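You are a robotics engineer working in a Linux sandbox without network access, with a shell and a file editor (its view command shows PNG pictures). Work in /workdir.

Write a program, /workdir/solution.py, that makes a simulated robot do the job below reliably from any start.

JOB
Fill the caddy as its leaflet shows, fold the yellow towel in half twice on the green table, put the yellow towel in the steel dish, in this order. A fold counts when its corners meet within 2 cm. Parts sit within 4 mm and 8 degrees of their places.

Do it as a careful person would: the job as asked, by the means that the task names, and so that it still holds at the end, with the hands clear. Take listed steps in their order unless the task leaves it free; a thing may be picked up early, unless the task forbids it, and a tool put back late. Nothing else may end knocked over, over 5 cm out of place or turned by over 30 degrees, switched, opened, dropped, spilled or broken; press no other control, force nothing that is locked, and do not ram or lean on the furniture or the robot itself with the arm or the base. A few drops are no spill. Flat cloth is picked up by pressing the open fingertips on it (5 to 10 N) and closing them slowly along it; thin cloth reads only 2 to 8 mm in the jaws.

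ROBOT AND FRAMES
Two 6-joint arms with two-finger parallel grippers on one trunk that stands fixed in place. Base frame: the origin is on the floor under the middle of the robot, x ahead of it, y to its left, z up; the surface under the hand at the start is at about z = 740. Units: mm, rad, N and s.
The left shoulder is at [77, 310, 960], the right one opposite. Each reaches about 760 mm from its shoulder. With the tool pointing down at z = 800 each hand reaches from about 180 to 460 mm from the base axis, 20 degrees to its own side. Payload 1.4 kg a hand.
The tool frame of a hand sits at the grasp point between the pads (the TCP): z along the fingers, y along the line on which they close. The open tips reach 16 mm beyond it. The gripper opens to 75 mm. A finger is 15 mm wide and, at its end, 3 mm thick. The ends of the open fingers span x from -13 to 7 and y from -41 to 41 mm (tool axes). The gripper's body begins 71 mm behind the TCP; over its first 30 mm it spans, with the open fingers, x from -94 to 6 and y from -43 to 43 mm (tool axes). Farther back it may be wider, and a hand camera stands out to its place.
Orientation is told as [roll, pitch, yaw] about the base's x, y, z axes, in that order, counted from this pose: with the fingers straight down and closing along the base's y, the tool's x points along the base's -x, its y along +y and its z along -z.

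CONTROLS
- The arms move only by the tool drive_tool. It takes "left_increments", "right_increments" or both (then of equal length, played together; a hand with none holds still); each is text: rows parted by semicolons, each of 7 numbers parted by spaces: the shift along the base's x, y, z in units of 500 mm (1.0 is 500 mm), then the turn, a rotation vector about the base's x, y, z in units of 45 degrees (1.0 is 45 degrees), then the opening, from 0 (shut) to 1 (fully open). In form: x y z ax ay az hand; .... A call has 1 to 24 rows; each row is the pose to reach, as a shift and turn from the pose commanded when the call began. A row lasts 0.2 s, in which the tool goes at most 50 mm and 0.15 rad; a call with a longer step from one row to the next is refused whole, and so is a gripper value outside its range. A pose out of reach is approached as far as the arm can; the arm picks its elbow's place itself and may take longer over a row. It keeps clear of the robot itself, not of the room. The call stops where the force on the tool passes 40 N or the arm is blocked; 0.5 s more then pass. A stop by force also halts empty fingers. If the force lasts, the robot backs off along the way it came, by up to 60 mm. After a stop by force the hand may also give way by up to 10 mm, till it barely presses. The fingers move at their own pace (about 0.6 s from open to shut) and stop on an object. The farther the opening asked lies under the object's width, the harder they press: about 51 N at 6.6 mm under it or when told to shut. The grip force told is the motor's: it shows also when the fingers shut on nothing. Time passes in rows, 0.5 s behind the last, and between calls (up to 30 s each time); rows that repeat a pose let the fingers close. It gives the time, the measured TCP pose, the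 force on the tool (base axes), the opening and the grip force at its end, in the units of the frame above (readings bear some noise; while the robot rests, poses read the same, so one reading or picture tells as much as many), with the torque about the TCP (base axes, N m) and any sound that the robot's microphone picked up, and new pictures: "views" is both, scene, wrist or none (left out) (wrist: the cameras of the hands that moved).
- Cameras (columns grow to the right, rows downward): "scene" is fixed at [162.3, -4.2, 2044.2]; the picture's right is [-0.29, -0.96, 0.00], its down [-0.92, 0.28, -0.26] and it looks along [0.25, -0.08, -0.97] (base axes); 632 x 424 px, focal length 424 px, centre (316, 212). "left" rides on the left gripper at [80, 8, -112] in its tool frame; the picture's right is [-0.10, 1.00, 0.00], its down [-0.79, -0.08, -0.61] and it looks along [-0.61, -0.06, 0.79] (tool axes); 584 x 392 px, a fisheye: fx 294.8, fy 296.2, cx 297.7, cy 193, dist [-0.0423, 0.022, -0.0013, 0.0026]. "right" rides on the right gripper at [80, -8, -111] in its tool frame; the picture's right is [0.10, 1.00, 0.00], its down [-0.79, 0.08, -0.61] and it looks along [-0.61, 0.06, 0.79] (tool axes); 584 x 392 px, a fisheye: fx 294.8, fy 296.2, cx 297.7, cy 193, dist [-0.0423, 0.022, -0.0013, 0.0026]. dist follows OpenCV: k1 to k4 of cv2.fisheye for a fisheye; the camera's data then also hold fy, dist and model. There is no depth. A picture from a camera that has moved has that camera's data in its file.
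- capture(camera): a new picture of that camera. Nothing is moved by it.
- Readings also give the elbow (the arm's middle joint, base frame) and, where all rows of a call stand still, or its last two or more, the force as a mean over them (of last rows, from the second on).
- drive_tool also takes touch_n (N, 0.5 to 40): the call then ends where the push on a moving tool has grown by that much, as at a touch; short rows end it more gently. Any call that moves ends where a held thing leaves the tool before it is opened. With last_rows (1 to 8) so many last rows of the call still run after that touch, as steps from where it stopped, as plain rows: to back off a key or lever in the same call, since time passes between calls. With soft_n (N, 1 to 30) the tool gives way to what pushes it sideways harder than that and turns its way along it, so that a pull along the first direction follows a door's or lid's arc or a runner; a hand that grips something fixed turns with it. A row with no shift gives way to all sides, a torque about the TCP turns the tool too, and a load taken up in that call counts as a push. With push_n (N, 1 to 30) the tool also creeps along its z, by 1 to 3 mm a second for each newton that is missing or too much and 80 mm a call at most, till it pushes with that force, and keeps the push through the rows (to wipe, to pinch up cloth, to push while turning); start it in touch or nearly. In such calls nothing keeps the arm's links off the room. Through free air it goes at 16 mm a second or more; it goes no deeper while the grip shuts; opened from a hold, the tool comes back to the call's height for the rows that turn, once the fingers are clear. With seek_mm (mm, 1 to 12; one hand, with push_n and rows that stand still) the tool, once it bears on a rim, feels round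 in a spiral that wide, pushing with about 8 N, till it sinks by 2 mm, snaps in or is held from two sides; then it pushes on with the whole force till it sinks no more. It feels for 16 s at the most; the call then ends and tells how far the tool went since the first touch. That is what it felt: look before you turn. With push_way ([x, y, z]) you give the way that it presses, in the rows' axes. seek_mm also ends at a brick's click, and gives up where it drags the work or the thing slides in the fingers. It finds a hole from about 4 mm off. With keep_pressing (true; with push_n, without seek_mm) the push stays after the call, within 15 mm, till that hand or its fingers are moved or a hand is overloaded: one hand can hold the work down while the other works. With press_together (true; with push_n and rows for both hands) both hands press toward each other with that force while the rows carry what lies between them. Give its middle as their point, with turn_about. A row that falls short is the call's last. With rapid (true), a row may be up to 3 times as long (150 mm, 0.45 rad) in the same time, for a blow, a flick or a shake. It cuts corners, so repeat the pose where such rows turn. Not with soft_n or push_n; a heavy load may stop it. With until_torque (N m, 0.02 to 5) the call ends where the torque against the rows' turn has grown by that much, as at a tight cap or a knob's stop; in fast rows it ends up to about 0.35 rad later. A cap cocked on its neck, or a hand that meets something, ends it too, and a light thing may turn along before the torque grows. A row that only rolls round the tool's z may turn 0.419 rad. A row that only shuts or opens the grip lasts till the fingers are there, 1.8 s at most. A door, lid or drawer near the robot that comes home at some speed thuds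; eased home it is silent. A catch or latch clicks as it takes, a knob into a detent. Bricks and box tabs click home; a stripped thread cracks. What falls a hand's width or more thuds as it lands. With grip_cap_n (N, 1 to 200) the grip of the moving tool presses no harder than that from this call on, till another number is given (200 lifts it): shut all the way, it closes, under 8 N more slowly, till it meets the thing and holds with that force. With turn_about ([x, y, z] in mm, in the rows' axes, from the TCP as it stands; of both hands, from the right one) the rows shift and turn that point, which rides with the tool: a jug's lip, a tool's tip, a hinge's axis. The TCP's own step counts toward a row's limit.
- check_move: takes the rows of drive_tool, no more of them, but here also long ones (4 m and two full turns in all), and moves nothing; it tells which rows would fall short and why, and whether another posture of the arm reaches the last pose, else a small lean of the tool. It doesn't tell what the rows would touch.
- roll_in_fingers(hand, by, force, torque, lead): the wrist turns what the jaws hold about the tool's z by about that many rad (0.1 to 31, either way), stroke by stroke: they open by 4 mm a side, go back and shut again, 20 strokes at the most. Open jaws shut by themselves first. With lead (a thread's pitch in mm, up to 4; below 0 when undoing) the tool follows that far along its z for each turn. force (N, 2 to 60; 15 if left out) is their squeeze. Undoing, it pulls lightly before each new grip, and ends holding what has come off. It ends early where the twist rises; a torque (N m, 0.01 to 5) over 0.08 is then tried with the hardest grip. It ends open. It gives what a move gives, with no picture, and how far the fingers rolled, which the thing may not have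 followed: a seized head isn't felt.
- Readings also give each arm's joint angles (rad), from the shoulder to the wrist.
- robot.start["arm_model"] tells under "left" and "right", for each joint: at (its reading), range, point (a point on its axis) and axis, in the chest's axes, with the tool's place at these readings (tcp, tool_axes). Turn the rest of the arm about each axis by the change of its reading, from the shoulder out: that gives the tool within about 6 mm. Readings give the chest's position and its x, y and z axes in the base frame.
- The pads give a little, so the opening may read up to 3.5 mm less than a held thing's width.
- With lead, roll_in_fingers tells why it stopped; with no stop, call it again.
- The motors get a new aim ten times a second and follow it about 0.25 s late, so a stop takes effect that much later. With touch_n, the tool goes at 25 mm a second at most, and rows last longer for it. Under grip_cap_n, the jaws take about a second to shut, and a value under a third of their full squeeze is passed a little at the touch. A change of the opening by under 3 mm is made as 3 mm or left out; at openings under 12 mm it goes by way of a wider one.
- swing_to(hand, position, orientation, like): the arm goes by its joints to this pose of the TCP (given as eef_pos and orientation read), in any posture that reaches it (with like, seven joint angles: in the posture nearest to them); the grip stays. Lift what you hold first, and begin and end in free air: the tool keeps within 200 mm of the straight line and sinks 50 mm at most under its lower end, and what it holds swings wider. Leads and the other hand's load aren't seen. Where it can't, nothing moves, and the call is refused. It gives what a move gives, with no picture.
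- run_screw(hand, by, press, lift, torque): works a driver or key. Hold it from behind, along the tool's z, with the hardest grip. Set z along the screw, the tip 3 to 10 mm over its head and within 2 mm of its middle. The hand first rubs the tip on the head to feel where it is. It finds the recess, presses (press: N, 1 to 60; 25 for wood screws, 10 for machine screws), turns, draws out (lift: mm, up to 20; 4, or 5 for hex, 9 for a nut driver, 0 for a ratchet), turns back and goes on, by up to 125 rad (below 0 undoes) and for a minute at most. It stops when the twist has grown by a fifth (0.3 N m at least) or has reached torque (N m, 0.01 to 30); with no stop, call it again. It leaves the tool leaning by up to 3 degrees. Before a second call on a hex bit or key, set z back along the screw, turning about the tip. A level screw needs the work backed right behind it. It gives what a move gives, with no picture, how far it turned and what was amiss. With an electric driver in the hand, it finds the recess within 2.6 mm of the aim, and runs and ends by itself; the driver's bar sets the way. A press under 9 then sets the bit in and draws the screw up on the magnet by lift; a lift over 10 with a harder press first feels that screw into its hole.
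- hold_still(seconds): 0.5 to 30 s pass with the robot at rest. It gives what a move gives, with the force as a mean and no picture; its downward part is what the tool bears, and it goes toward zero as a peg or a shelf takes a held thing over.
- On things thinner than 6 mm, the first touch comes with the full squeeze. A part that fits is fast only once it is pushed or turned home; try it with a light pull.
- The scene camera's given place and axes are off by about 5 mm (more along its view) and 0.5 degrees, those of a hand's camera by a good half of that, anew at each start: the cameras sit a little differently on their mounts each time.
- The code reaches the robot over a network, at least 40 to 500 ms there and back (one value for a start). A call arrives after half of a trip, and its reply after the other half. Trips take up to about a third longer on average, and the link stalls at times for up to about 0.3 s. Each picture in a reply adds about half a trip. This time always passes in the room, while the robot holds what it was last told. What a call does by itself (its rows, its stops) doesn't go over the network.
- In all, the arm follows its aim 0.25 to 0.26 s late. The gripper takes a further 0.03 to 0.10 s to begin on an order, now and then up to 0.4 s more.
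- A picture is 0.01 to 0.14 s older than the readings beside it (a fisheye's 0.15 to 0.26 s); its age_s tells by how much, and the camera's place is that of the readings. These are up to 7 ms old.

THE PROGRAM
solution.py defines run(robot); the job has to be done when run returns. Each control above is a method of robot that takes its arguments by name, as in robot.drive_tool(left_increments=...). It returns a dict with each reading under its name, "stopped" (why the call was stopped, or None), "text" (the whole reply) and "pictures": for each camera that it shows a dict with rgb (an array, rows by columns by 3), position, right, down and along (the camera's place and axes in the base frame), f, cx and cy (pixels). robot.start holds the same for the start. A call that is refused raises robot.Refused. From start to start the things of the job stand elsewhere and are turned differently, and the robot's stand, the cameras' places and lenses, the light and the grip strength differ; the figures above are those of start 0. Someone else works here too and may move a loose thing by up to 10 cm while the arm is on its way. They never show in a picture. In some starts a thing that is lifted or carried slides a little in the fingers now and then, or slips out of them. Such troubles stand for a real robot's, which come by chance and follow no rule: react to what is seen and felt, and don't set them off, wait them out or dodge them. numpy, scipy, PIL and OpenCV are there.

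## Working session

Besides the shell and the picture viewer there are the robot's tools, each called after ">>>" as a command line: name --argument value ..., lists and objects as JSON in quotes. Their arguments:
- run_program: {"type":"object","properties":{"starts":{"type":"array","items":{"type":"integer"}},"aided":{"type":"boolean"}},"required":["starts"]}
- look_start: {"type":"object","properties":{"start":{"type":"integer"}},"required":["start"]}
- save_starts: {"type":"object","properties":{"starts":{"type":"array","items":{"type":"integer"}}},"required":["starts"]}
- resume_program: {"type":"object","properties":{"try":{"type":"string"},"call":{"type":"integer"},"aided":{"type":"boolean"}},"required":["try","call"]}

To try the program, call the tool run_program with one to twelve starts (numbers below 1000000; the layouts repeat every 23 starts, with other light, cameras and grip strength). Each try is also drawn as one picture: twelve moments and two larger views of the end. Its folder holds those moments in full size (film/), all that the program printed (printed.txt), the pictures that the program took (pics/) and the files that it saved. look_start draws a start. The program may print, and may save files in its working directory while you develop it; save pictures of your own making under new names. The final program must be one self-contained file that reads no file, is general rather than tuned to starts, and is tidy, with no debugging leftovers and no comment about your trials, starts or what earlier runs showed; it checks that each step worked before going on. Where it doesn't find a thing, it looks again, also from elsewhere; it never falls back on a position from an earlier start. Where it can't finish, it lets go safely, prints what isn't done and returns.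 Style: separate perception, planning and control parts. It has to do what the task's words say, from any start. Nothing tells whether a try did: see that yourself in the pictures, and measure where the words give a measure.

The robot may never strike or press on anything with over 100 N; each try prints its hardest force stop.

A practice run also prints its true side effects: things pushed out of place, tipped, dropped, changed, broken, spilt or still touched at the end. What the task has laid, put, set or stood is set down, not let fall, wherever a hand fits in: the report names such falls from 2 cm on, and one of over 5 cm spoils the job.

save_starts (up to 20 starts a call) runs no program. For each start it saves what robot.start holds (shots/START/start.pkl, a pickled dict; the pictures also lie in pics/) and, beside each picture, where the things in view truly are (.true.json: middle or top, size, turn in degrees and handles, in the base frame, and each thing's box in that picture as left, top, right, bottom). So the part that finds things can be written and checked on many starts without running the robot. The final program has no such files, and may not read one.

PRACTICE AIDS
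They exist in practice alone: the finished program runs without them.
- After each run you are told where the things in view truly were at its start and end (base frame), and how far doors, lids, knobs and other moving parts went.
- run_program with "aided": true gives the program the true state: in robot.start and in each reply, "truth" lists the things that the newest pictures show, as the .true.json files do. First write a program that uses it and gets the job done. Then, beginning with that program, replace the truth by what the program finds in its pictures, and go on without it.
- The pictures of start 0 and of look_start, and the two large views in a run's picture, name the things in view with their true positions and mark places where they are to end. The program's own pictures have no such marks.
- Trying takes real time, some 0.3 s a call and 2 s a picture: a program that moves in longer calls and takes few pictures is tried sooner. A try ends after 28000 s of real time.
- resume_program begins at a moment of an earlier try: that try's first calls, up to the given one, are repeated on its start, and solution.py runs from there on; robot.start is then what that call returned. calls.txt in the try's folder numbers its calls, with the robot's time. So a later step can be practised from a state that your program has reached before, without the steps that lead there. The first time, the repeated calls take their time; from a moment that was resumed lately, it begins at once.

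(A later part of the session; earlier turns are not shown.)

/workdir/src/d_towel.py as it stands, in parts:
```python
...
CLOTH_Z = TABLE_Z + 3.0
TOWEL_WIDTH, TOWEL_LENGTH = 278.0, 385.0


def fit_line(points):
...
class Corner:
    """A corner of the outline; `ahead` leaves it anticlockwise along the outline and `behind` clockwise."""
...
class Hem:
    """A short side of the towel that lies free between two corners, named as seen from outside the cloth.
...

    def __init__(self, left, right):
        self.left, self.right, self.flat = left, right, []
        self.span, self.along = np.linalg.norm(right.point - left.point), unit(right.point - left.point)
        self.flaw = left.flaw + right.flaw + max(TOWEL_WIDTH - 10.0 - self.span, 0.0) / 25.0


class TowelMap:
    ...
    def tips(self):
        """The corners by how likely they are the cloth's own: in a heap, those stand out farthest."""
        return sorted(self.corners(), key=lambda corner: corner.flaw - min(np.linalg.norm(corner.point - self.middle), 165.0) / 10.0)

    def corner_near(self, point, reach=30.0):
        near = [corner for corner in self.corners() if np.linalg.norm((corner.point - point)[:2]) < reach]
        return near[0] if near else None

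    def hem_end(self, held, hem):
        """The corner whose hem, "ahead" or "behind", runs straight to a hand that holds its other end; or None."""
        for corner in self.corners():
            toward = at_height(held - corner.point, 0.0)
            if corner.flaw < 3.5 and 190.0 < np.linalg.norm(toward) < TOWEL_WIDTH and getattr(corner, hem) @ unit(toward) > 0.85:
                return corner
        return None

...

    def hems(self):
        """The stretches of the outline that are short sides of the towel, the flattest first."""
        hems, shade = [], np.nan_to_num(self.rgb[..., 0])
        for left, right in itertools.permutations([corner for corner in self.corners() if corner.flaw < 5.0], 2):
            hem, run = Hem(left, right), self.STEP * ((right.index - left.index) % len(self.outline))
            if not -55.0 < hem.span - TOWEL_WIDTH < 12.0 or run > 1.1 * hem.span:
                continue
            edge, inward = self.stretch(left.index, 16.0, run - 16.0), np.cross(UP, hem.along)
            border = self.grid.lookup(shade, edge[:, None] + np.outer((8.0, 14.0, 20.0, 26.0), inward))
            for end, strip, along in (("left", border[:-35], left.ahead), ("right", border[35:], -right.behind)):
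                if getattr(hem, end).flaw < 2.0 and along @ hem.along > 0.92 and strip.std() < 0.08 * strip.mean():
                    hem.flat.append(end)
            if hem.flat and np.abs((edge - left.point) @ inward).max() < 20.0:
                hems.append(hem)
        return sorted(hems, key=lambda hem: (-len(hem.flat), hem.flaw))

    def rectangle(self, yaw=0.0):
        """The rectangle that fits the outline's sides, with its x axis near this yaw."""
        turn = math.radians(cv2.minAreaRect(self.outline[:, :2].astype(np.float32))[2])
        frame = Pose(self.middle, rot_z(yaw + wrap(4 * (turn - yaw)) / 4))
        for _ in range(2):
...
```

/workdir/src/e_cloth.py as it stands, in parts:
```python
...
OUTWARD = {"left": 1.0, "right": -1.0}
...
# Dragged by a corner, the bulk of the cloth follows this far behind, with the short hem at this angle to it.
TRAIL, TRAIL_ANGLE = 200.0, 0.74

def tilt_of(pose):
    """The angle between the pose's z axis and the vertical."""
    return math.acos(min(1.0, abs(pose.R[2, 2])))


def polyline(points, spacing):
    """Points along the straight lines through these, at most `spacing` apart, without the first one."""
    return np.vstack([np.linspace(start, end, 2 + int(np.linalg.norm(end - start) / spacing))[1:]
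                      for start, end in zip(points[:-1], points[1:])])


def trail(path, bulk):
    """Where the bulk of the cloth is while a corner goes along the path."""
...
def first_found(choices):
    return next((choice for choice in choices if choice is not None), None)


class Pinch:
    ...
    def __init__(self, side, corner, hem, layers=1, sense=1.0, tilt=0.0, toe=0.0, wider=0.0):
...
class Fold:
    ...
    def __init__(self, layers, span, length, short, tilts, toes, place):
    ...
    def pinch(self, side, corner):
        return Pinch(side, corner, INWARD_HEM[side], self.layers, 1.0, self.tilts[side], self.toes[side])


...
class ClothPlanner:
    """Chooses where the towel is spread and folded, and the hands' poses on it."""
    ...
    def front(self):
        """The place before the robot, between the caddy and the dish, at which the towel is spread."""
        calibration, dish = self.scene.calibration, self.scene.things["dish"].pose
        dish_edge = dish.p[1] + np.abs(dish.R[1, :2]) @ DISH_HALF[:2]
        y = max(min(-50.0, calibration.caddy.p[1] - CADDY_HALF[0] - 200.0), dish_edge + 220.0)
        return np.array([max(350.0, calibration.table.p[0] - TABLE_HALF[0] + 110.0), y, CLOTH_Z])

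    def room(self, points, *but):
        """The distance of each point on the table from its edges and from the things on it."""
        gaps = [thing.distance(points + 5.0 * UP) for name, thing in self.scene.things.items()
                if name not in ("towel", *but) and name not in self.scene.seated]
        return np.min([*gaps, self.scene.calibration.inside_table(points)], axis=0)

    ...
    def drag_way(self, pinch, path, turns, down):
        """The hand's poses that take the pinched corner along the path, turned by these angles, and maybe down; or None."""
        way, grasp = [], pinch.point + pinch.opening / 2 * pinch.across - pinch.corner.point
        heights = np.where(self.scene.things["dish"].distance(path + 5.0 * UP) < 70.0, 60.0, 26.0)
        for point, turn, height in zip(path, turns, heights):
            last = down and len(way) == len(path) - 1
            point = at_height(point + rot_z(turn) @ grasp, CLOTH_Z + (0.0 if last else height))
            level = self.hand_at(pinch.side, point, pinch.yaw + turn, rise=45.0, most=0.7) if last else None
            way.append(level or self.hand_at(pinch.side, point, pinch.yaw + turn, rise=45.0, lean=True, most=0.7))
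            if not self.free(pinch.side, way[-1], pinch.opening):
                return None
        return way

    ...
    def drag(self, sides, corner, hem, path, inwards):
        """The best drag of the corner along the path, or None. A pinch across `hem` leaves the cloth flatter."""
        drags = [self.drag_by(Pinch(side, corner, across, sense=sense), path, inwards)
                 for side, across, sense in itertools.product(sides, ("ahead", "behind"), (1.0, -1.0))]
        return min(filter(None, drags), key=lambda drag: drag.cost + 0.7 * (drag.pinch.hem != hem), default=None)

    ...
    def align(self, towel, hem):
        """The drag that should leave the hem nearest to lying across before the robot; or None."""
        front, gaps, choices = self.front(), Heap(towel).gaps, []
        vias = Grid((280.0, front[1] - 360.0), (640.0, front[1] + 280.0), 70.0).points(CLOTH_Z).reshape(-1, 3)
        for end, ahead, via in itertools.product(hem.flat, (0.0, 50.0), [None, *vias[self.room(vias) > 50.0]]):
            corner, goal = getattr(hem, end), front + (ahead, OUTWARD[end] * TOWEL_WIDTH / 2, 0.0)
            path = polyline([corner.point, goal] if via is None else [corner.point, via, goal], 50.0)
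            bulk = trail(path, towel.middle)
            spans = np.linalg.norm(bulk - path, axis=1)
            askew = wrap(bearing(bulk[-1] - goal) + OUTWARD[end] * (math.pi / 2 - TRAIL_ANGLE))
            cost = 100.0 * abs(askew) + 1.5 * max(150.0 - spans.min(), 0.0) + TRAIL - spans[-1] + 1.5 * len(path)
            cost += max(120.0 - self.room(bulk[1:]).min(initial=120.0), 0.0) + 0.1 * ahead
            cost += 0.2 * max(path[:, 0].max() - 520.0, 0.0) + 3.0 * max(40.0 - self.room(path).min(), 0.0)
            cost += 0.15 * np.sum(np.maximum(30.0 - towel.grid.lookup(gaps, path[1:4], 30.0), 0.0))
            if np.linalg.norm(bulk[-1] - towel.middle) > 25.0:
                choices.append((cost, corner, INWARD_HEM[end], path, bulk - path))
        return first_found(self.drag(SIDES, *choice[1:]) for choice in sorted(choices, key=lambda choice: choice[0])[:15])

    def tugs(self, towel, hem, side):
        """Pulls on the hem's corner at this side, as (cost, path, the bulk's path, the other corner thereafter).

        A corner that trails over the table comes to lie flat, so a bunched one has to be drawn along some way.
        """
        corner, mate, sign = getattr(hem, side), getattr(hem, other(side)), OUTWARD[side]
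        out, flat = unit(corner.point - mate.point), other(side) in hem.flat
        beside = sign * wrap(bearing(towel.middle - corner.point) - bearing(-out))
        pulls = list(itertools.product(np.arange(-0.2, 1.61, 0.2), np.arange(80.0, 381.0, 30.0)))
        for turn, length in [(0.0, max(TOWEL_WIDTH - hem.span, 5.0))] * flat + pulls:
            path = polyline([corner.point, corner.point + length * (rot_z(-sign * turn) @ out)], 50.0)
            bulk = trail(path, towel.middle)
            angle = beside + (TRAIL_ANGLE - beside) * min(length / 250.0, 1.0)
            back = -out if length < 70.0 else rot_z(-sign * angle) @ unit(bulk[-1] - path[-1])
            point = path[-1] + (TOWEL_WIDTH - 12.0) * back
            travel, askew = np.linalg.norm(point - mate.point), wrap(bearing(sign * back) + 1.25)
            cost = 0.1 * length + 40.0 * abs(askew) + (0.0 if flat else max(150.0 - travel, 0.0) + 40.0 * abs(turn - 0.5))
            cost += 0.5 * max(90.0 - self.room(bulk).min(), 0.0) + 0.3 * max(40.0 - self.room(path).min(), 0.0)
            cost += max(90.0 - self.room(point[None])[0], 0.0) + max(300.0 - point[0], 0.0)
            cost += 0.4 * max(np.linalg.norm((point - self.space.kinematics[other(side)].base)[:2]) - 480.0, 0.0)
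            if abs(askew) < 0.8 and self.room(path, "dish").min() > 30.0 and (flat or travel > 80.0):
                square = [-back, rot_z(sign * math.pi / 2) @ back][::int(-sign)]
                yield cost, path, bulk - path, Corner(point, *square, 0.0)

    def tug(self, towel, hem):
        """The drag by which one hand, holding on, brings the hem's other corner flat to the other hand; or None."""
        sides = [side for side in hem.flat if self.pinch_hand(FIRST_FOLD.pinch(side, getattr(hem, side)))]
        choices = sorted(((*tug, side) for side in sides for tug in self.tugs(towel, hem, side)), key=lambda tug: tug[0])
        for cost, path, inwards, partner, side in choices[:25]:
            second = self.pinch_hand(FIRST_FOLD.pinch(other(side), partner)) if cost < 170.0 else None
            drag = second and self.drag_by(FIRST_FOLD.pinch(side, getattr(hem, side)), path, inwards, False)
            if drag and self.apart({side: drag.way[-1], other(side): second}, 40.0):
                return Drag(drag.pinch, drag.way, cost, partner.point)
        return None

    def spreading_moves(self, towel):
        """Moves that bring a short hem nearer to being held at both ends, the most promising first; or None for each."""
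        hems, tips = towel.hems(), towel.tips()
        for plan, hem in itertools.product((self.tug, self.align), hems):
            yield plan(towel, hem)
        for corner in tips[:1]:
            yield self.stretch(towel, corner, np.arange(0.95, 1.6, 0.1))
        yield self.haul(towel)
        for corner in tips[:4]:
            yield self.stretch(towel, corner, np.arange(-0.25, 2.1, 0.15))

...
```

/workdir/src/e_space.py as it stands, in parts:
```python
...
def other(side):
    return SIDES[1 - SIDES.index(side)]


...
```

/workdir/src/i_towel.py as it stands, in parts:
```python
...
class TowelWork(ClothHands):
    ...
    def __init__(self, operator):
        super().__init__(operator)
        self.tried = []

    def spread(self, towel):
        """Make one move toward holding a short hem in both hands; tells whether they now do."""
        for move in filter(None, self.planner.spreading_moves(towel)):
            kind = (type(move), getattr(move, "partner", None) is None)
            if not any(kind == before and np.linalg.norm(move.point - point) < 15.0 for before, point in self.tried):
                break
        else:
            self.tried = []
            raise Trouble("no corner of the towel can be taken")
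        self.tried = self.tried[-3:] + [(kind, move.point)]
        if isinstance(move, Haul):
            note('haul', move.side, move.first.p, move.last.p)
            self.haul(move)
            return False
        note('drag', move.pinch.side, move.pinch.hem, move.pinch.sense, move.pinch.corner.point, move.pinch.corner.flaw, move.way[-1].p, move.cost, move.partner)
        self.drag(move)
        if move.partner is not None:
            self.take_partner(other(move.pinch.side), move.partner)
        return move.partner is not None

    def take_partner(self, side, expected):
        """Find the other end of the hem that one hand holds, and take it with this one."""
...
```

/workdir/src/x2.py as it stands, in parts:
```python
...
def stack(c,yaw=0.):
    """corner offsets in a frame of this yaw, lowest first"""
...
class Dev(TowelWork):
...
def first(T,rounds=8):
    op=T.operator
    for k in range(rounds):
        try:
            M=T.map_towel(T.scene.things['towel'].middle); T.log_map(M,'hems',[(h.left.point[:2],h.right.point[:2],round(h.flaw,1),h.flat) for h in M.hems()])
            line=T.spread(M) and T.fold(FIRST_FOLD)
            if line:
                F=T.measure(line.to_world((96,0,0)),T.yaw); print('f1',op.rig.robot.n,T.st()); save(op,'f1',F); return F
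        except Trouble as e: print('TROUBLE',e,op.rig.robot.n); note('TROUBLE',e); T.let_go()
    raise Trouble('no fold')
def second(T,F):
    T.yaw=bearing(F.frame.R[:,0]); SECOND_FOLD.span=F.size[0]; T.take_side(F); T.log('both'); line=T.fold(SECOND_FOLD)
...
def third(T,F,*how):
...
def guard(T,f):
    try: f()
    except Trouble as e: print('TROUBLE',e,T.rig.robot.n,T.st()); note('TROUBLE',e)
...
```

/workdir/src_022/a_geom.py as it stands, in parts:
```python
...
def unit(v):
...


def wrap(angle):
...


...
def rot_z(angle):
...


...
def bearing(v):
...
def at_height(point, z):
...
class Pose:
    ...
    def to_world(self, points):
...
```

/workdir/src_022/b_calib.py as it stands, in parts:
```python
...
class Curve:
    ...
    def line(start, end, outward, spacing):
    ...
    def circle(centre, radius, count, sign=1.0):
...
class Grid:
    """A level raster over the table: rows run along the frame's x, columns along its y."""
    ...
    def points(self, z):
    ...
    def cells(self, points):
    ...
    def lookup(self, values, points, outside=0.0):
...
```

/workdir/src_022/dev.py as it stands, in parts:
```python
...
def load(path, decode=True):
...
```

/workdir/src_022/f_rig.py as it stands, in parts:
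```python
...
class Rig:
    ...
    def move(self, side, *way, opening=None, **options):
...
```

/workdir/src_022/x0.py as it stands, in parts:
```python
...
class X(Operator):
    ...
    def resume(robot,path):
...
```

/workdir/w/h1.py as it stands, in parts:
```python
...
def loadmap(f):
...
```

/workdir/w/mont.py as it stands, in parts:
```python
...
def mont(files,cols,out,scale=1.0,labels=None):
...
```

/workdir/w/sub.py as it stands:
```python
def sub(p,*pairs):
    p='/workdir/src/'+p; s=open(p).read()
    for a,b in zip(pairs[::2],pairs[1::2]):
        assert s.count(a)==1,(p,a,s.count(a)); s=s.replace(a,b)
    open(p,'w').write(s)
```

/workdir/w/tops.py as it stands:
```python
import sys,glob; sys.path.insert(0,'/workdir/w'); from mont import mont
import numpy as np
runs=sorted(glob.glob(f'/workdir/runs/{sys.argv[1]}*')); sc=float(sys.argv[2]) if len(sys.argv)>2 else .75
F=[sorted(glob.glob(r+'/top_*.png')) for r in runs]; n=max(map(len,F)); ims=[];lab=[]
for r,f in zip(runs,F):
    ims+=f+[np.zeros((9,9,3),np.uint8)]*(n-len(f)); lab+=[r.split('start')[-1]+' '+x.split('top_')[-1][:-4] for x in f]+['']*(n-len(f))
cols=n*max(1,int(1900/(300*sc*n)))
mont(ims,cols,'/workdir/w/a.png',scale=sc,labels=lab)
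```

```bash
cd /workdir && cat > w/h2.py <<'EOF'
"""planned spreading moves on saved maps: RUN which(comma list of indices) """
import sys,glob,time; sys.path.insert(0,'/workdir/w'); sys.path.insert(0,'/workdir/src')
from x2 import *; from h1 import loadmap; from mont import mont
np.set_printoptions(precision=0,suppress=True); ims=[];lab=[]; which=eval('['+sys.argv[2]+']')
for r in sorted(glob.glob(f'/workdir/runs/{sys.argv[1]}*')):
    if not os.path.exists(r+'/state_caddy.pkl'): continue
    op=pickle.load(open(r+'/state_caddy.pkl','rb'))[0]; C=ClothPlanner(op.space)
    for i,f in enumerate(f for f in sorted(glob.glob(r+'/map_*.pkl')) if glob.glob(r+'/top_'+f[-7:-4]+'_hems*')):
        if i not in which: continue
        M,c=loadmap(f); t=time.time(); d=first_found(C.spreading_moves(M))
        g=Grid((150,-620),(760,330),3.); P=g.points(CLOTH_Z); im=np.full(g.shape+(3,),90,np.uint8); im[C.room(P)<0]=30
        m=M.grid.lookup(M.mask,P)>.5; im[m]=np.stack([M.grid.lookup(np.nan_to_num(M.rgb[...,k]),P) for k in (2,1,0)],-1)[m]
        px=lambda q:tuple(int(x) for x in g.cells(q)[::-1]); txt='None'
        if isinstance(d,Haul): cv2.line(im,px(d.first.p),px(d.last.p),(255,0,255)); txt='haul'
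        elif d:
            pts=[d.pinch.point]+[w.to_world(19*UP) for w in d.way]; txt=f'{d.cost:.0f} {d.pinch.hem[0]}{d.pinch.sense:.0f} t{tilt_of(d.way[-1]):.1f}'
            cv2.polylines(im,[np.array([px(q) for q in pts])],False,(0,0,255) if d.pinch.side=='right' else (255,100,0))
            if d.partner is not None: cv2.circle(im,px(d.partner),3,(0,255,0),-1)
        ims.append(im[::-1,::-1].copy()); lab.append(f"{r.split('start')[1]} {f[-7:-4]} {txt} {time.time()-t:.0f}s")
mont(ims,6,'/workdir/w/a.png',labels=lab)
EOF
cd /tmp/rp && python /workdir/w/h2.py 022 0,1,2
```

```text
(no output)
```

View /workdir/w/a.png

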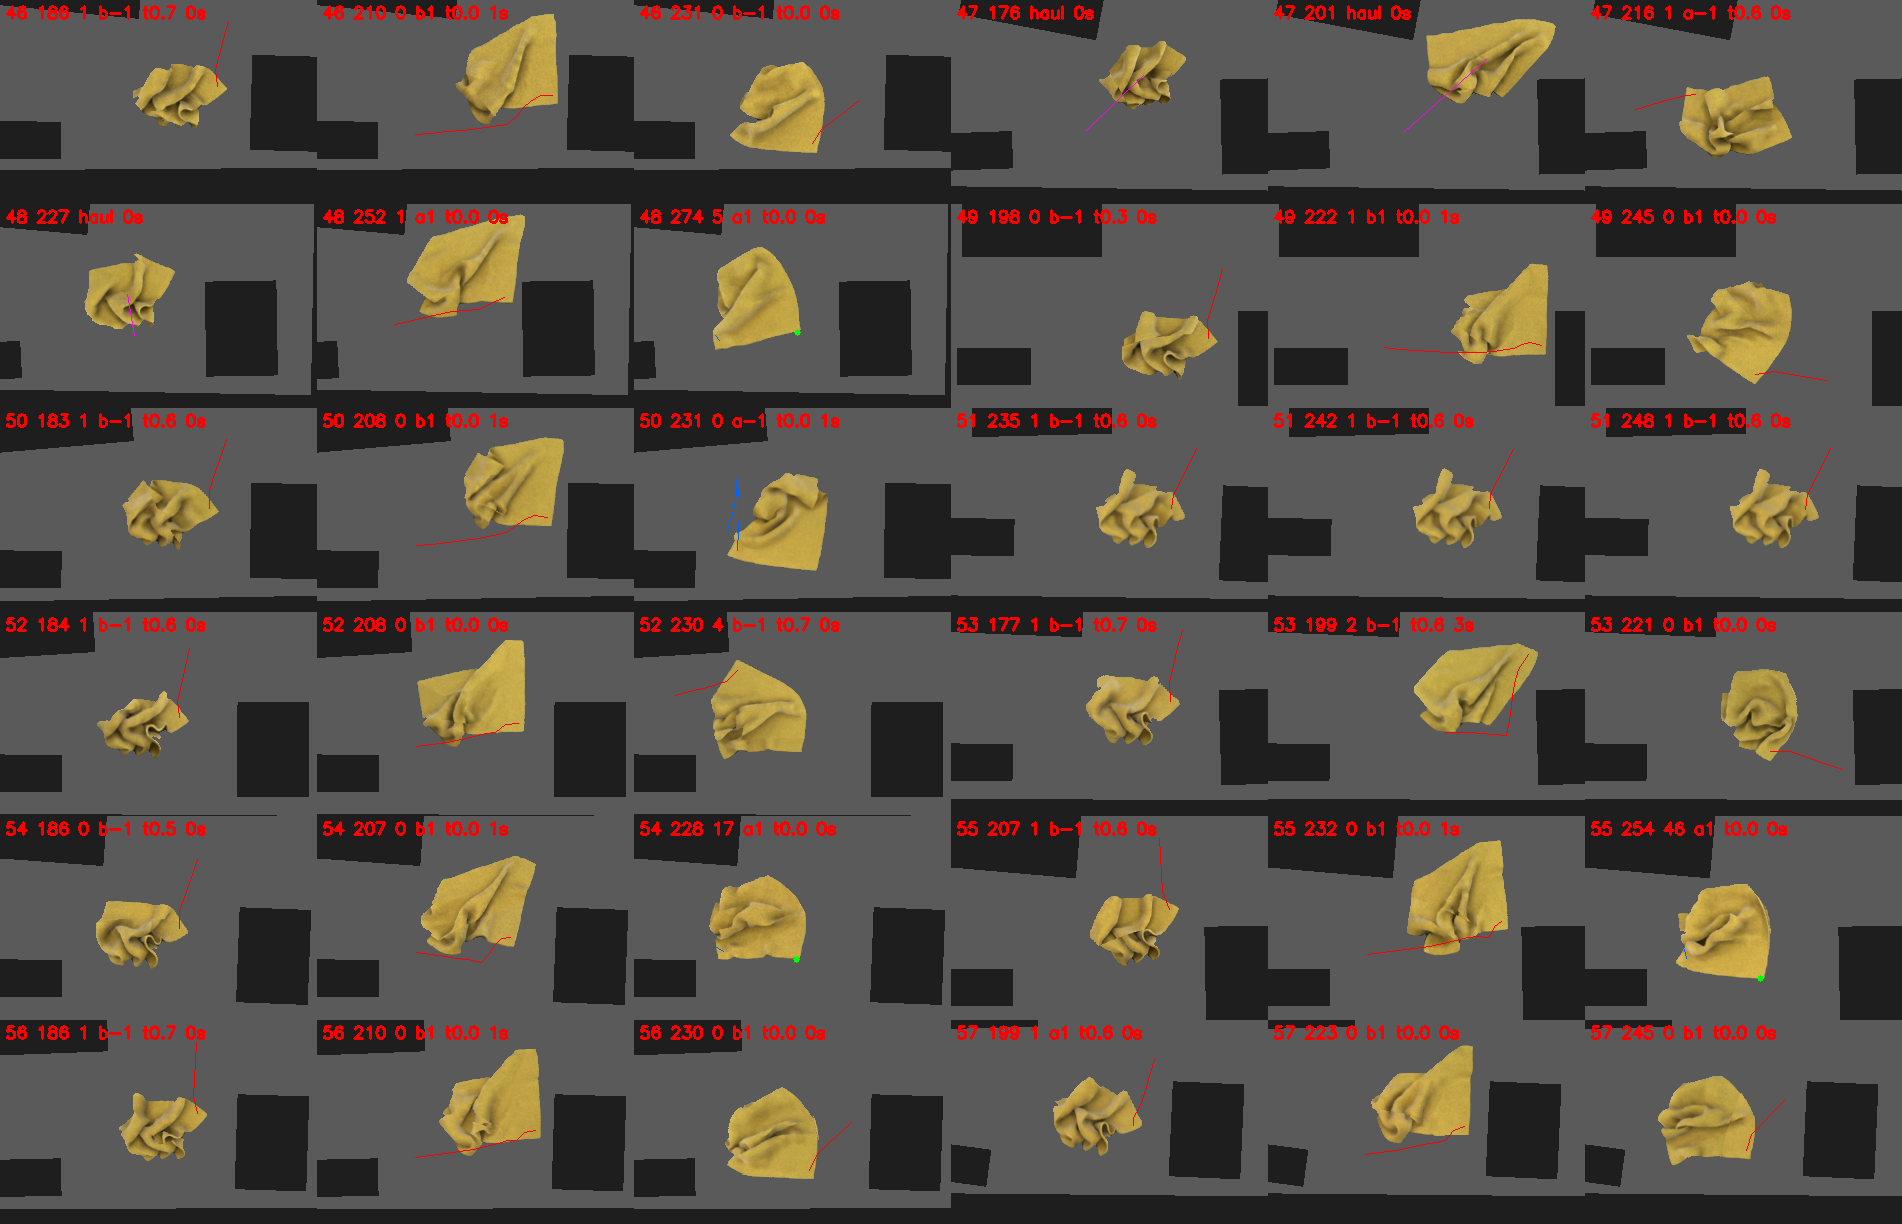

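```bash
cd /workdir && PYTHONPATH=w python - <<'EOF'
from sub import sub
sub('d_towel.py','''    def hems(self):
        """The stretches of the outline that are short sides of the towel, the flattest first."""
''','''    def hems(self, left_at=None):
        """The stretches of the outline that are short sides of the towel, the flattest first.

        `left_at` tells where a corner has just been left, which may be too bunched to show as one.
        """
''','''getattr(hem, end).flaw < 2.0 and''','''getattr(hem, end).flaw < FLAT_FLAW and''',
'''                hems.append(hem)
''','''                hems.append(hem)
        for end, along in (("left", "ahead"), ("right", "behind")) if left_at is not None and not hems else ():
            corner = self.hem_end(left_at, along)
            if corner is not None and corner.flaw < FLAT_FLAW:
                bunch = Corner(corner.point + (TOWEL_WIDTH - 20.0) * unit(left_at - corner.point), UP, UP, 4.0)
                hems.append(Hem(corner, bunch, [end]) if end == "left" else Hem(bunch, corner, [end]))
''','''    def __init__(self, left, right):
        self.left, self.right, self.flat = left, right, []
''','''    def __init__(self, left, right, flat=()):
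        self.left, self.right, self.flat = left, right, list(flat)
''','''TOWEL_WIDTH, TOWEL_LENGTH = 278.0, 385.0
''','''TOWEL_WIDTH, TOWEL_LENGTH = 278.0, 385.0
FLAT_FLAW = 1.4
''','''190.0 < np.linalg.norm(toward) < TOWEL_WIDTH and''','''185.0 < np.linalg.norm(toward) < TOWEL_WIDTH + 8.0 and''')
sub('e_cloth.py','''    def spreading_moves(self, towel):''','''    def spreading_moves(self, towel, left_at):''','towel.hems(), towel.tips()','towel.hems(left_at), towel.tips()',
'''other(side) in hem.flat
''','''other(side) in hem.flat and mate.flaw < 1.0
''','(0.0, 50.0), [None, *vias','(-30.0, 25.0), [None, *vias',
'''            cost = 0.1 * length + 40.0 * abs(askew) + (0.0 if flat else max(150.0 - travel, 0.0) + 40.0 * abs(turn - 0.5))
''','''            cost = 0.1 * length + 40.0 * abs(askew) + 40.0 * corner.flaw
            cost += 0.0 if flat else max(150.0 - travel, 0.0) + 40.0 * abs(turn - 0.5)
''','if cost < 170.0','if cost < 200.0')
sub('i_towel.py','''        self.tried = []

    def spread''','''        self.tried, self.left_at = [], None

    def spread''','spreading_moves(towel))','spreading_moves(towel, self.left_at))','''        self.drag(move)
        if move.partner is not None:
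            self.take_partner(other(move.pinch.side), move.partner)
''','''        self.drag(move)
        self.left_at = at_height(move.way[-1].to_world(TIP_REACH * UP), CLOTH_Z)
        if move.partner is not None:
            self.take_partner(other(move.pinch.side), move.partner)
''')
sub('x2.py','for h in M.hems()]','for h in M.hems(T.left_at)]')
sub('../w/h2.py','d=first_found(C.spreading_moves(M))','''d=first_found(C.spreading_moves(M,left_at(r,int(f[-7:-4]))))''','''for r in sorted(''','''def left_at(r,n):
    import re
    L=[l for l in open(r+'/dbg.txt') if ' drag ' in l and int(l.split()[0])<n]
    return at_height(np.array(re.findall(r'\\[([^\\]]*)\\]',L[-1])[1].split(),float),CLOTH_Z) if L else None
for r in sorted(''')
EOF
cd /tmp/rp && python /workdir/w/h2.py 022 2,3
```

```text
(no output)
```

View /workdir/w/a.png

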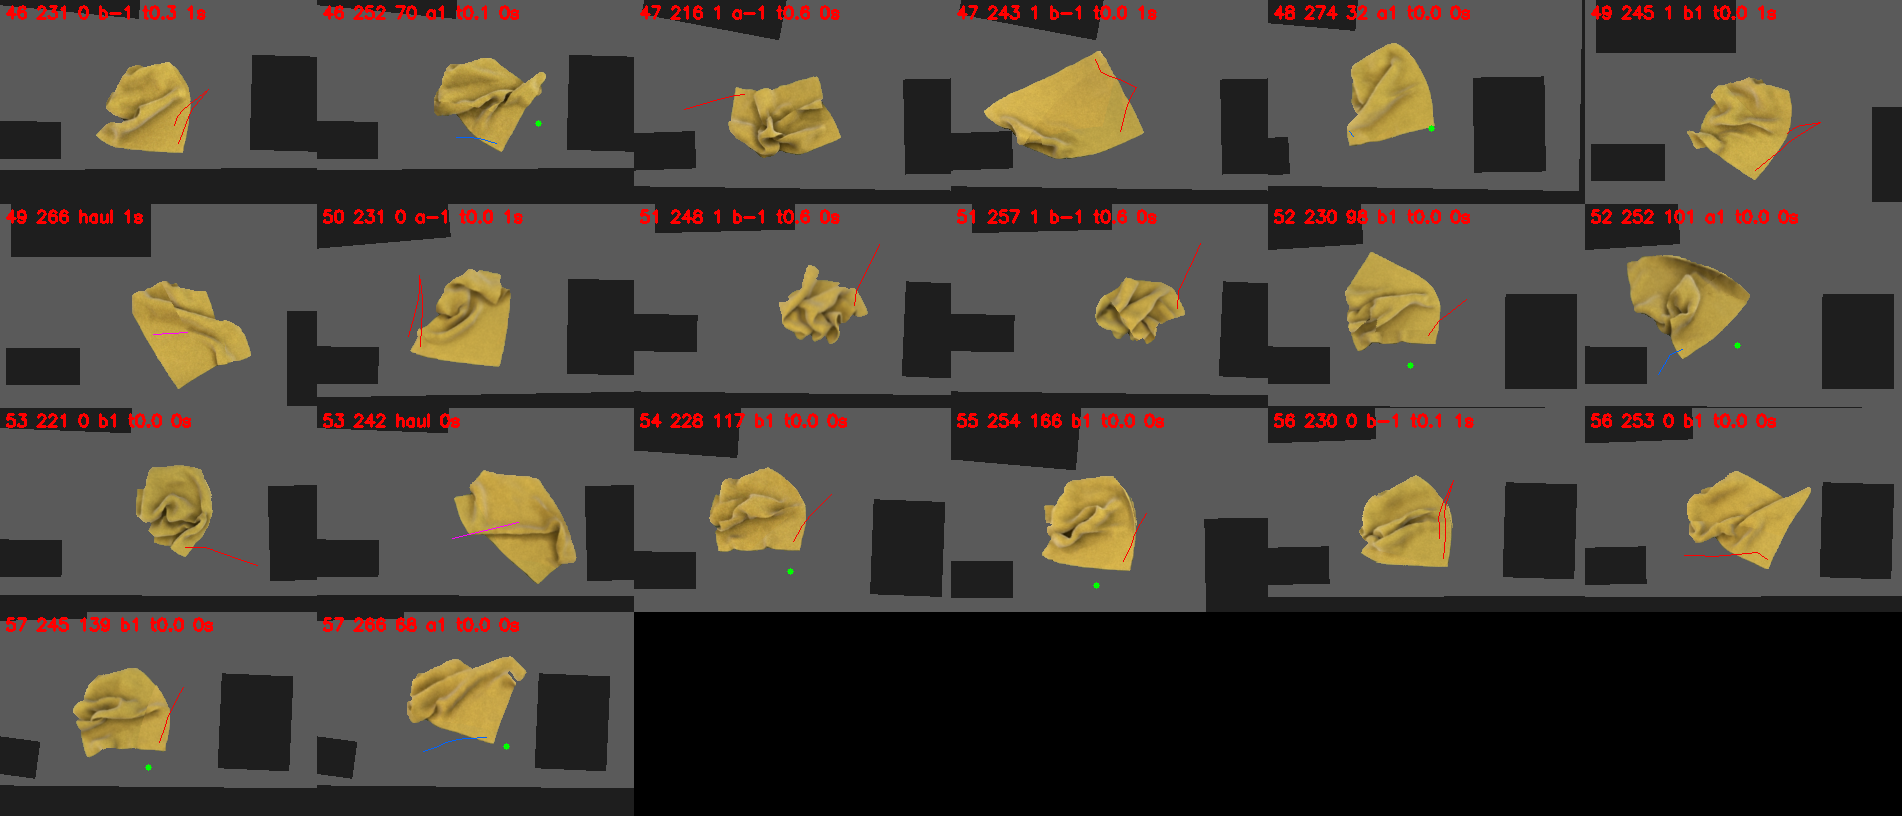

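```bash
cd /tmp/rp && cat > /workdir/w/d2.py <<'EOF'
"""partner prediction vs truth"""
import sys,glob; sys.path.insert(0,'/workdir/w'); sys.path.insert(0,'/workdir/src')
from x2 import *; from h1 import loadmap
np.set_printoptions(precision=0,suppress=True)
for r in sorted(glob.glob('/workdir/runs/'+sys.argv[1]+'*')):
    ms=[f for f in sorted(glob.glob(r+'/map_*.pkl')) if glob.glob(r+'/top_'+f[-7:-4]+'_hems*')]
    L=[loadmap(m) for m in ms]
    for k,((A,a),(B,b)) in enumerate(zip(L,L[1:])):
        if k==0 or int(ms[k+1][-7:-4])-int(ms[k][-7:-4])>27: continue
        a,b=np.array(a)*(1,1,0),np.array(b)*(1,1,0); i=int(np.argmax(np.linalg.norm(b-a,axis=1))); j={0:3,3:0,1:2,2:1}[i]
        ca,cb=A.corner_near(a[i],18),B.corner_near(b[j],18); span=np.linalg.norm(a[i]-a[j])
        if span<225 or ca is None or ca.flaw>1.3: continue
        mid=A.middle*(1,1,0); out=unit(a[i]-a[j]); sign=np.sign(np.cross(-out,mid-a[i])[2]); d=b[i]-a[i]; length=np.linalg.norm(d)
        turn=-sign*wrap(bearing(d)-bearing(out)); path=polyline([a[i],b[i]],20.); bulk=trail(path,mid)
        beside=sign*wrap(bearing(mid-a[i])-bearing(-out)); angle=beside+(TRAIL_ANGLE-beside)*min(length/250,1); back=rot_z(-sign*angle)@unit(bulk[-1]-b[i])
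        p=a[j]
        for q in path: p=q+(p-q)*min(1,266/np.linalg.norm(p-q))
        real=b[j]-b[i]; ang=lambda v:np.degrees(-sign*wrap(bearing(v)-bearing(-out)))
        print(r[-2:],k,'c%d'%i,'len %3.0f turn %4.0f beside %3.0f'%(length,np.degrees(turn),np.degrees(beside)),'| hem turned %4.0f'%ang(real),'bulkmodel %4.0f'%ang(back),'rope %4.0f'%ang(p-b[i]),'span %3.0f'%np.linalg.norm(real),'travel %3.0f'%np.linalg.norm(b[j]-a[j]),'flaw',cb and round(cb.flaw,1))
EOF
python /workdir/w/d2.py 022; python /workdir/w/d2.py 01[89]
```

```text
46 1 c1 len 444 turn   80 beside  50 | hem turned  104 bulkmodel  105 rope   61 span 266 travel 444 flaw 0.8
47 1 c2 len 347 turn  153 beside  27 | hem turned   57 bulkmodel -165 rope  104 span 194 travel 145 flaw 0.7
47 3 c2 len 290 turn  179 beside  54 | hem turned  -35 bulkmodel  -94 rope  166 span 101 travel 115 flaw 1.9
47 6 c1 len 323 turn   92 beside  58 | hem turned   98 bulkmodel  100 rope   57 span 204 travel 305 flaw 0.6
48 1 c1 len 367 turn   60 beside  56 | hem turned   69 bulkmodel   80 rope   43 span 261 travel 361 flaw 0.6
49 1 c1 len 522 turn   96 beside  48 | hem turned  126 bulkmodel  128 rope   77 span 246 travel 482 flaw 0.7
49 3 c2 len 115 turn  154 beside  46 | hem turned    9 bulkmodel  -25 rope   21 span 158 travel  35 flaw 0.2
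49 5 c2 len 320 turn  176 beside  42 | hem turned  -73 bulkmodel -103 rope  164 span 275 travel 320 flaw 1.4
50 1 c2 len 434 turn  162 beside  39 | hem turned  -91 bulkmodel -139 rope  138 span 269 travel 430 flaw 1.1
51 7 c1 len 268 turn  102 beside  49 | hem turned   -0 bulkmodel   92 rope   53 span 236 travel 263 flaw 4.4
52 1 c1 len 359 turn   77 beside  52 | hem turned   86 bulkmodel   93 rope   53 span 230 travel 352 flaw 0.8
52 6 c2 len 167 turn  177 beside  48 | hem turned    5 bulkmodel  -59 rope    5 span 114 travel   5 flaw 0.8
53 1 c2 len 403 turn  175 beside  29 | hem turned  -77 bulkmodel -119 rope  166 span 106 travel 212 flaw 3.1
53 6 c3 len 165 turn -171 beside  61 | hem turned  -22 bulkmodel  -61 rope  -17 span 156 travel  66 flaw 1.8
53 7 c1 len 364 turn  113 beside  55 | hem turned   17 bulkmodel  140 rope   72 span 189 travel 286 flaw 3.5
54 1 c1 len 335 turn   69 beside  55 | hem turned   74 bulkmodel   86 rope   46 span 242 travel 322 flaw 0.8
55 1 c1 len 456 turn   82 beside  55 | hem turned  105 bulkmodel  109 rope   63 span 270 travel 440 flaw 0.8
56 1 c2 len 404 turn  160 beside  37 | hem turned -102 bulkmodel -140 rope  130 span 265 travel 400 flaw 1.8
56 4 c1 len 388 turn  102 beside  41 | hem turned  108 bulkmodel  124 rope   69 span 264 travel 295 flaw 0.6
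56 5 c2 len 265 turn   77 beside  37 | hem turned   73 bulkmodel   82 rope   44 span 260 travel 245 flaw 1.1
56 6 c1 len 233 turn -167 beside  50 | hem turned  -38 bulkmodel  -84 rope  -58 span 264 travel 209 flaw 2.3
57 2 c2 len 270 turn   57 beside  43 | hem turned   61 bulkmodel   68 rope   34 span 238 travel 265 flaw 0.5
57 3 c1 len 239 turn  169 beside  58 | hem turned   18 bulkmodel -108 rope   86 span  58 travel  58 flaw 0.8
t0 1 c1 len 470 turn   76 beside  49 | hem turned   98 bulkmodel  103 rope   60 span 263 travel 464 flaw 1.0
t1 1 c2 len 596 turn  178 beside  28 | hem turned  -75 bulkmodel -129 rope  177 span 264 travel 482 flaw 0.6
t1 2 c1 len  12 turn -103 beside  47 | hem turned   -1 bulkmodel   -3 rope   -3 span 255 travel  10 flaw 1.1
t1 3 c1 len   6 turn -102 beside  49 | hem turned   -1 bulkmodel   -1 rope   -1 span 254 travel   1 flaw 1.2
t1 4 c1 len   2 turn  -20 beside  49 | hem turned   -0 bulkmodel    0 rope   -0 span 256 travel   0 flaw 0.9
t1 5 c1 len   9 turn -130 beside  49 | hem turned   -1 bulkmodel   -2 rope   -1 span 250 travel   4 flaw 1.2
t1 6 c1 len   6 turn   26 beside  50 | hem turned    1 bulkmodel    1 rope    1 span 255 travel   0 flaw 1.2
10 1 c2 len 441 turn  160 beside  36 | hem turned  -96 bulkmodel -144 rope  133 span 266 travel 432 flaw 0.5
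10 2 c2 len  24 turn -133 beside  42 | hem turned   -3 bulkmodel   -8 rope   -4 span 257 travel   7 flaw 0.8
10 3 c1 len  10 turn   15 beside  41 | hem turned    1 bulkmodel    3 rope    1 span 264 travel   5 flaw 0.9
10 4 c2 len  14 turn -140 beside  42 | hem turned   -2 bulkmodel   -5 rope   -2 span 257 travel   4 flaw 1.2
10 5 c2 len   7 turn -136 beside  44 | hem turned   -2 bulkmodel   -2 rope   -1 span 254 travel   3 flaw 0.6
10 6 c1 len   3 turn  -64 beside  42 | hem turned   -0 bulkmodel   -0 rope   -1 span 254 travel   2 flaw 0.7
t4 5 c1 len 408 turn   85 beside  60 | hem turned   94 bulkmodel  106 rope   63 span 248 travel 333 flaw 0.8
t4 6 c2 len  19 turn  166 beside  32 | hem turned    4 bulkmodel   -2 rope    1 span 235 travel  13 flaw 1.5
t5 1 c1 len 329 turn   90 beside  50 | hem turned   75 bulkmodel  105 rope   57 span 252 travel 203 flaw 0.8
t9 1 c1 len 512 turn   87 beside  54 | hem turned  109 bulkmodel  117 rope   70 span 257 travel 470 flaw 1.1
t9 5 c1 len   6 turn   11 beside  41 | hem turned    0 bulkmodel    2 rope    0 span 260 travel   1 flaw 1.0
t9 6 c2 len  11 turn -123 beside  41 | hem turned   -2 bulkmodel   -4 rope   -2 span 254 travel   1 flaw 1.1
35 4 c1 len 243 turn   63 beside  56 | hem turned   55 bulkmodel   61 rope   35 span 270 travel 225 flaw 0.7
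36 2 c1 len 219 turn -156 beside  48 | hem turned  -48 bulkmodel  -70 rope  -55 span 142 travel  37 flaw 3.7
40 1 c1 len 490 turn   71 beside  49 | hem turned   94 bulkmodel  101 rope   58 span 274 travel 479 flaw 0.6
43 3 c1 len 420 turn  139 beside  53 | hem turned   51 bulkmodel -167 rope   99 span 206 travel 209 flaw 1.2
43 4 c0 len 190 turn   39 beside  38 | hem turned   34 bulkmodel   46 rope   19 span 271 travel 187 flaw 0.7
43 5 c3 len 174 turn  101 beside  53 | hem turned   56 bulkmodel   73 rope   36 span 255 travel 103 flaw 0.8
43 7 c3 len 233 turn   66 beside  66 | hem turned   54 bulkmodel   63 rope   35 span 240 travel 211 flaw 0.7
43 9 c3 len 227 turn   75 beside  62 | hem turned   53 bulkmodel   68 rope   38 span 264 travel 167 flaw 0.9
43 10 c2 len 184 turn   26 beside  30 | hem turned   26 bulkmodel   40 rope   12 span 256 travel 183 flaw 6.4
45 2 c1 len 179 turn  -81 beside  15 | hem turned  -10 bulkmodel  -16 rope  -34 span 267 travel 130 flaw 0.6
45 3 c1 len 329 turn  159 beside  34 | hem turned   13 bulkmodel -139 rope  109 span  68 travel 149 flaw 3.5
```

```bash
cd /workdir && PYTHONPATH=w python - <<'EOF'
from sub import sub
sub('e_cloth.py','TRAIL, TRAIL_ANGLE = 200.0, 0.74','TRAIL, TRAIL_ANGLE = 200.0, 0.6',
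'''        """The drag that should leave the hem nearest to lying across before the robot; or None."""''',
'''        """The drag that should leave the hem before the robot, slanting so that its trailing corner can be tugged; or None."""''',
'''        for end, ahead, via in itertools.product(hem.flat, (-30.0, 25.0), [None, *vias[self.room(vias) > 50.0]]):
            corner, goal = getattr(hem, end), front + (ahead, OUTWARD[end] * TOWEL_WIDTH / 2, 0.0)
''','''        for end, ahead, out, via in itertools.product(hem.flat, (60.0, 120.0), (130.0, 190.0), [None, *vias[self.room(vias) > 50.0]]):
            corner, goal = getattr(hem, end), front + (ahead, OUTWARD[end] * out, 0.0)
''','''            askew = wrap(bearing(bulk[-1] - goal) + OUTWARD[end] * (math.pi / 2 - TRAIL_ANGLE))
''','''            back = rot_z(-OUTWARD[end] * TRAIL_ANGLE) @ unit(bulk[-1] - goal)
            askew, partner = wrap(bearing(OUTWARD[end] * back) + 1.35 + 0.55 * OUTWARD[end]), goal + TOWEL_WIDTH * back
''','''initial=120.0), 0.0) + 0.1 * ahead
''','''initial=120.0), 0.0) + 0.7 * max(front[0] - partner[0], 0.0)
''','''            if np.linalg.norm(bulk[-1] - towel.middle) > 25.0:''','''            if np.linalg.norm(bulk[-1] - towel.middle) > 25.0 and spans.min() > 70.0:''',
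'''max(150.0 - travel, 0.0) + 40.0 * abs(turn - 0.5)''','''max(160.0 - travel, 0.0) + 50.0 * abs(turn - 0.85)''',
'''(flat or travel > 80.0)''','''(flat or travel > 90.0 and turn > 0.5)''','np.arange(-0.2, 1.61, 0.2)','np.arange(0.0, 1.66, 0.15)')
EOF
cd /tmp/rp && python /workdir/w/h2.py 022 1,2
```

```text
(no output)
```

View /workdir/w/a.png

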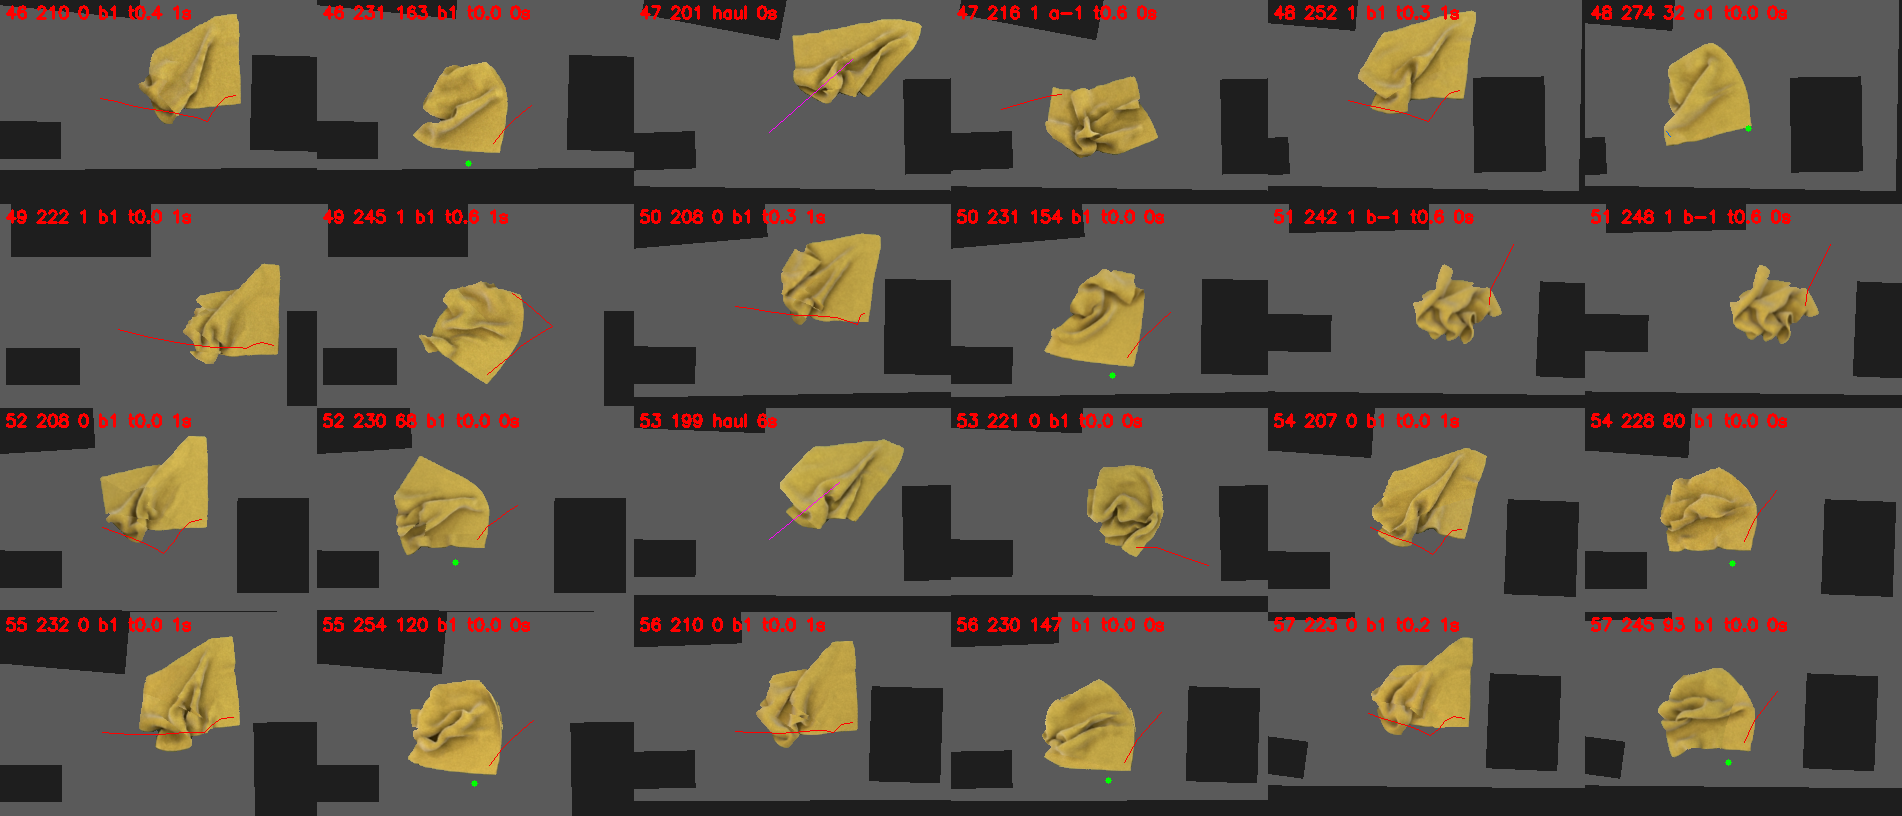

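```bash
cd /workdir && PYTHONPATH=w python - <<'EOF'
from sub import sub
sub('e_cloth.py','< 70.0, 60.0, 26.0)','< 70.0, 60.0, 38.0)')
EOF
cat > solution.py <<'EOF'
import sys; sys.path.insert(0,'/workdir/src')
from x2 import *
def run(robot):
    op=resume(robot,'/workdir/runs/022_start54/state_f1b.pkl')[0]; T=Dev(op)
    guard(T,lambda:third(T,second(T,first(T,2)),70.,17.,-8.))
EOF
```

```text
(no output)
```

>>> resume_program --try "022_start54" --call 333 --aided true

```text
start 54: the program ran to its end; ended at 679 s after 62 calls; force stops 0; side effects: none; picture: runs/024_start54/film.png
truly, at the start (base frame, mm): wooden caddy middle [250.0, 231.0, 752.0], turned -95.0 degrees; lather bowl middle [384.0, 204.0, 761.0], turned -94.0 degrees; lather brush middle [252.0, 383.0, 785.0], turned -72.0 degrees; wax stick middle [560.0, 437.0, 768.0], turned -12.0 degrees; aftershave flask middle [431.0, 91.0, 785.0], turned -108.0 degrees; talc shaker middle [447.0, 218.0, 777.0], turned -97.0 degrees; beard oil middle [537.0, 152.0, 772.0], turned -37.0 degrees; soap cake middle [513.0, 29.0, 753.0], turned 155.0 degrees; bowl lid middle [487.0, 307.0, 753.0], turned 87.0 degrees; yellow towel middle [402.0, -67.0, 758.0], its own corners [[403.0, 20.0, 743.0], [307.0, -121.0, 749.0], [417.0, -231.0, 743.0], [489.0, -41.0, 743.0]], 35% lying open; green table top [510.0, -100.0, 740.0], turned -90.0 degrees; steel dish top [345.0, -485.0, 744.0], turned -90.0 degrees; caddy leaflet middle [725.0, 228.0, 873.0], turned -95.0 degrees; steel dish middle [345.0, -485.0, 755.0], turned -90.0 degrees
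truly, at the end (base frame, mm): wooden caddy middle [280.0, 257.0, 752.0], turned -90.0 degrees; lather bowl middle [267.0, 324.0, 768.0], turned -72.0 degrees; lather brush middle [301.0, 261.0, 792.0], turned -166.0 degrees; wax stick middle [251.0, 262.0, 775.0], turned -70.0 degrees; aftershave flask middle [299.0, 214.0, 792.0], turned -115.0 degrees; talc shaker middle [265.0, 170.0, 784.0], turned -118.0 degrees; beard oil middle [247.0, 217.0, 779.0], turned -90.0 degrees; bowl lid middle [268.0, 323.0, 796.0], turned 91.0 degrees; yellow towel middle [463.0, 27.0, 747.0], its own corners [[488.0, 188.0, 743.0], [501.0, 176.0, 750.0], [310.0, -6.0, 749.0], [304.0, 5.0, 743.0]], 49% lying open; green table top [510.0, -100.0, 740.0], turned -90.0 degrees; caddy leaflet middle [725.0, 228.0, 873.0], turned -95.0 degrees; label feeder middle [391.0, 880.0, 777.0], turned -90.0 degrees
TROUBLE no fold 395 pairs [488,188,743][13,-12,7] [304,5,743][6,-11,6]
```

```bash
cd /tmp/rp; cut -c1-260 /workdir/runs/024_start54/dbg.txt; python /workdir/w/tops.py 024 1.2
```

```text
342 hems [[317, 89], [323, 86], [327, -189], [312, -184]] [(array([ 510.7, -196.3]), array([507.5,  91.7]), 1.8, ['left', 'right'])]
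342 drag right behind -1.0 [507.5  91.7 743. ] 1.15 [ 484.4 -196.3  762. ] 0.9 None
345 sight right (array([-3.5, 12.3,  0.4]), 2.6)
351 pinch right 40.0 6.0 tilt 25.65 width 8.3
365 hems [[559, -54], [558, -54], [320, -121], [314, -105]] []
365 drag right behind -1.0 [556.5 -58.  743. ] 0.53 [461.2 129.1 762.4] 1.1 None
368 sight right (array([-1.8,  6.8,  0.6]), 0.5)
374 pinch right 40.0 6.0 tilt 11.4 width 0.0
382 sight right (array([ 16.2, -10.3,   0. ]), 0.3)
388 pinch right 49.0 6.0 tilt 14.25 width 8.6
395 TROUBLE no fold
```

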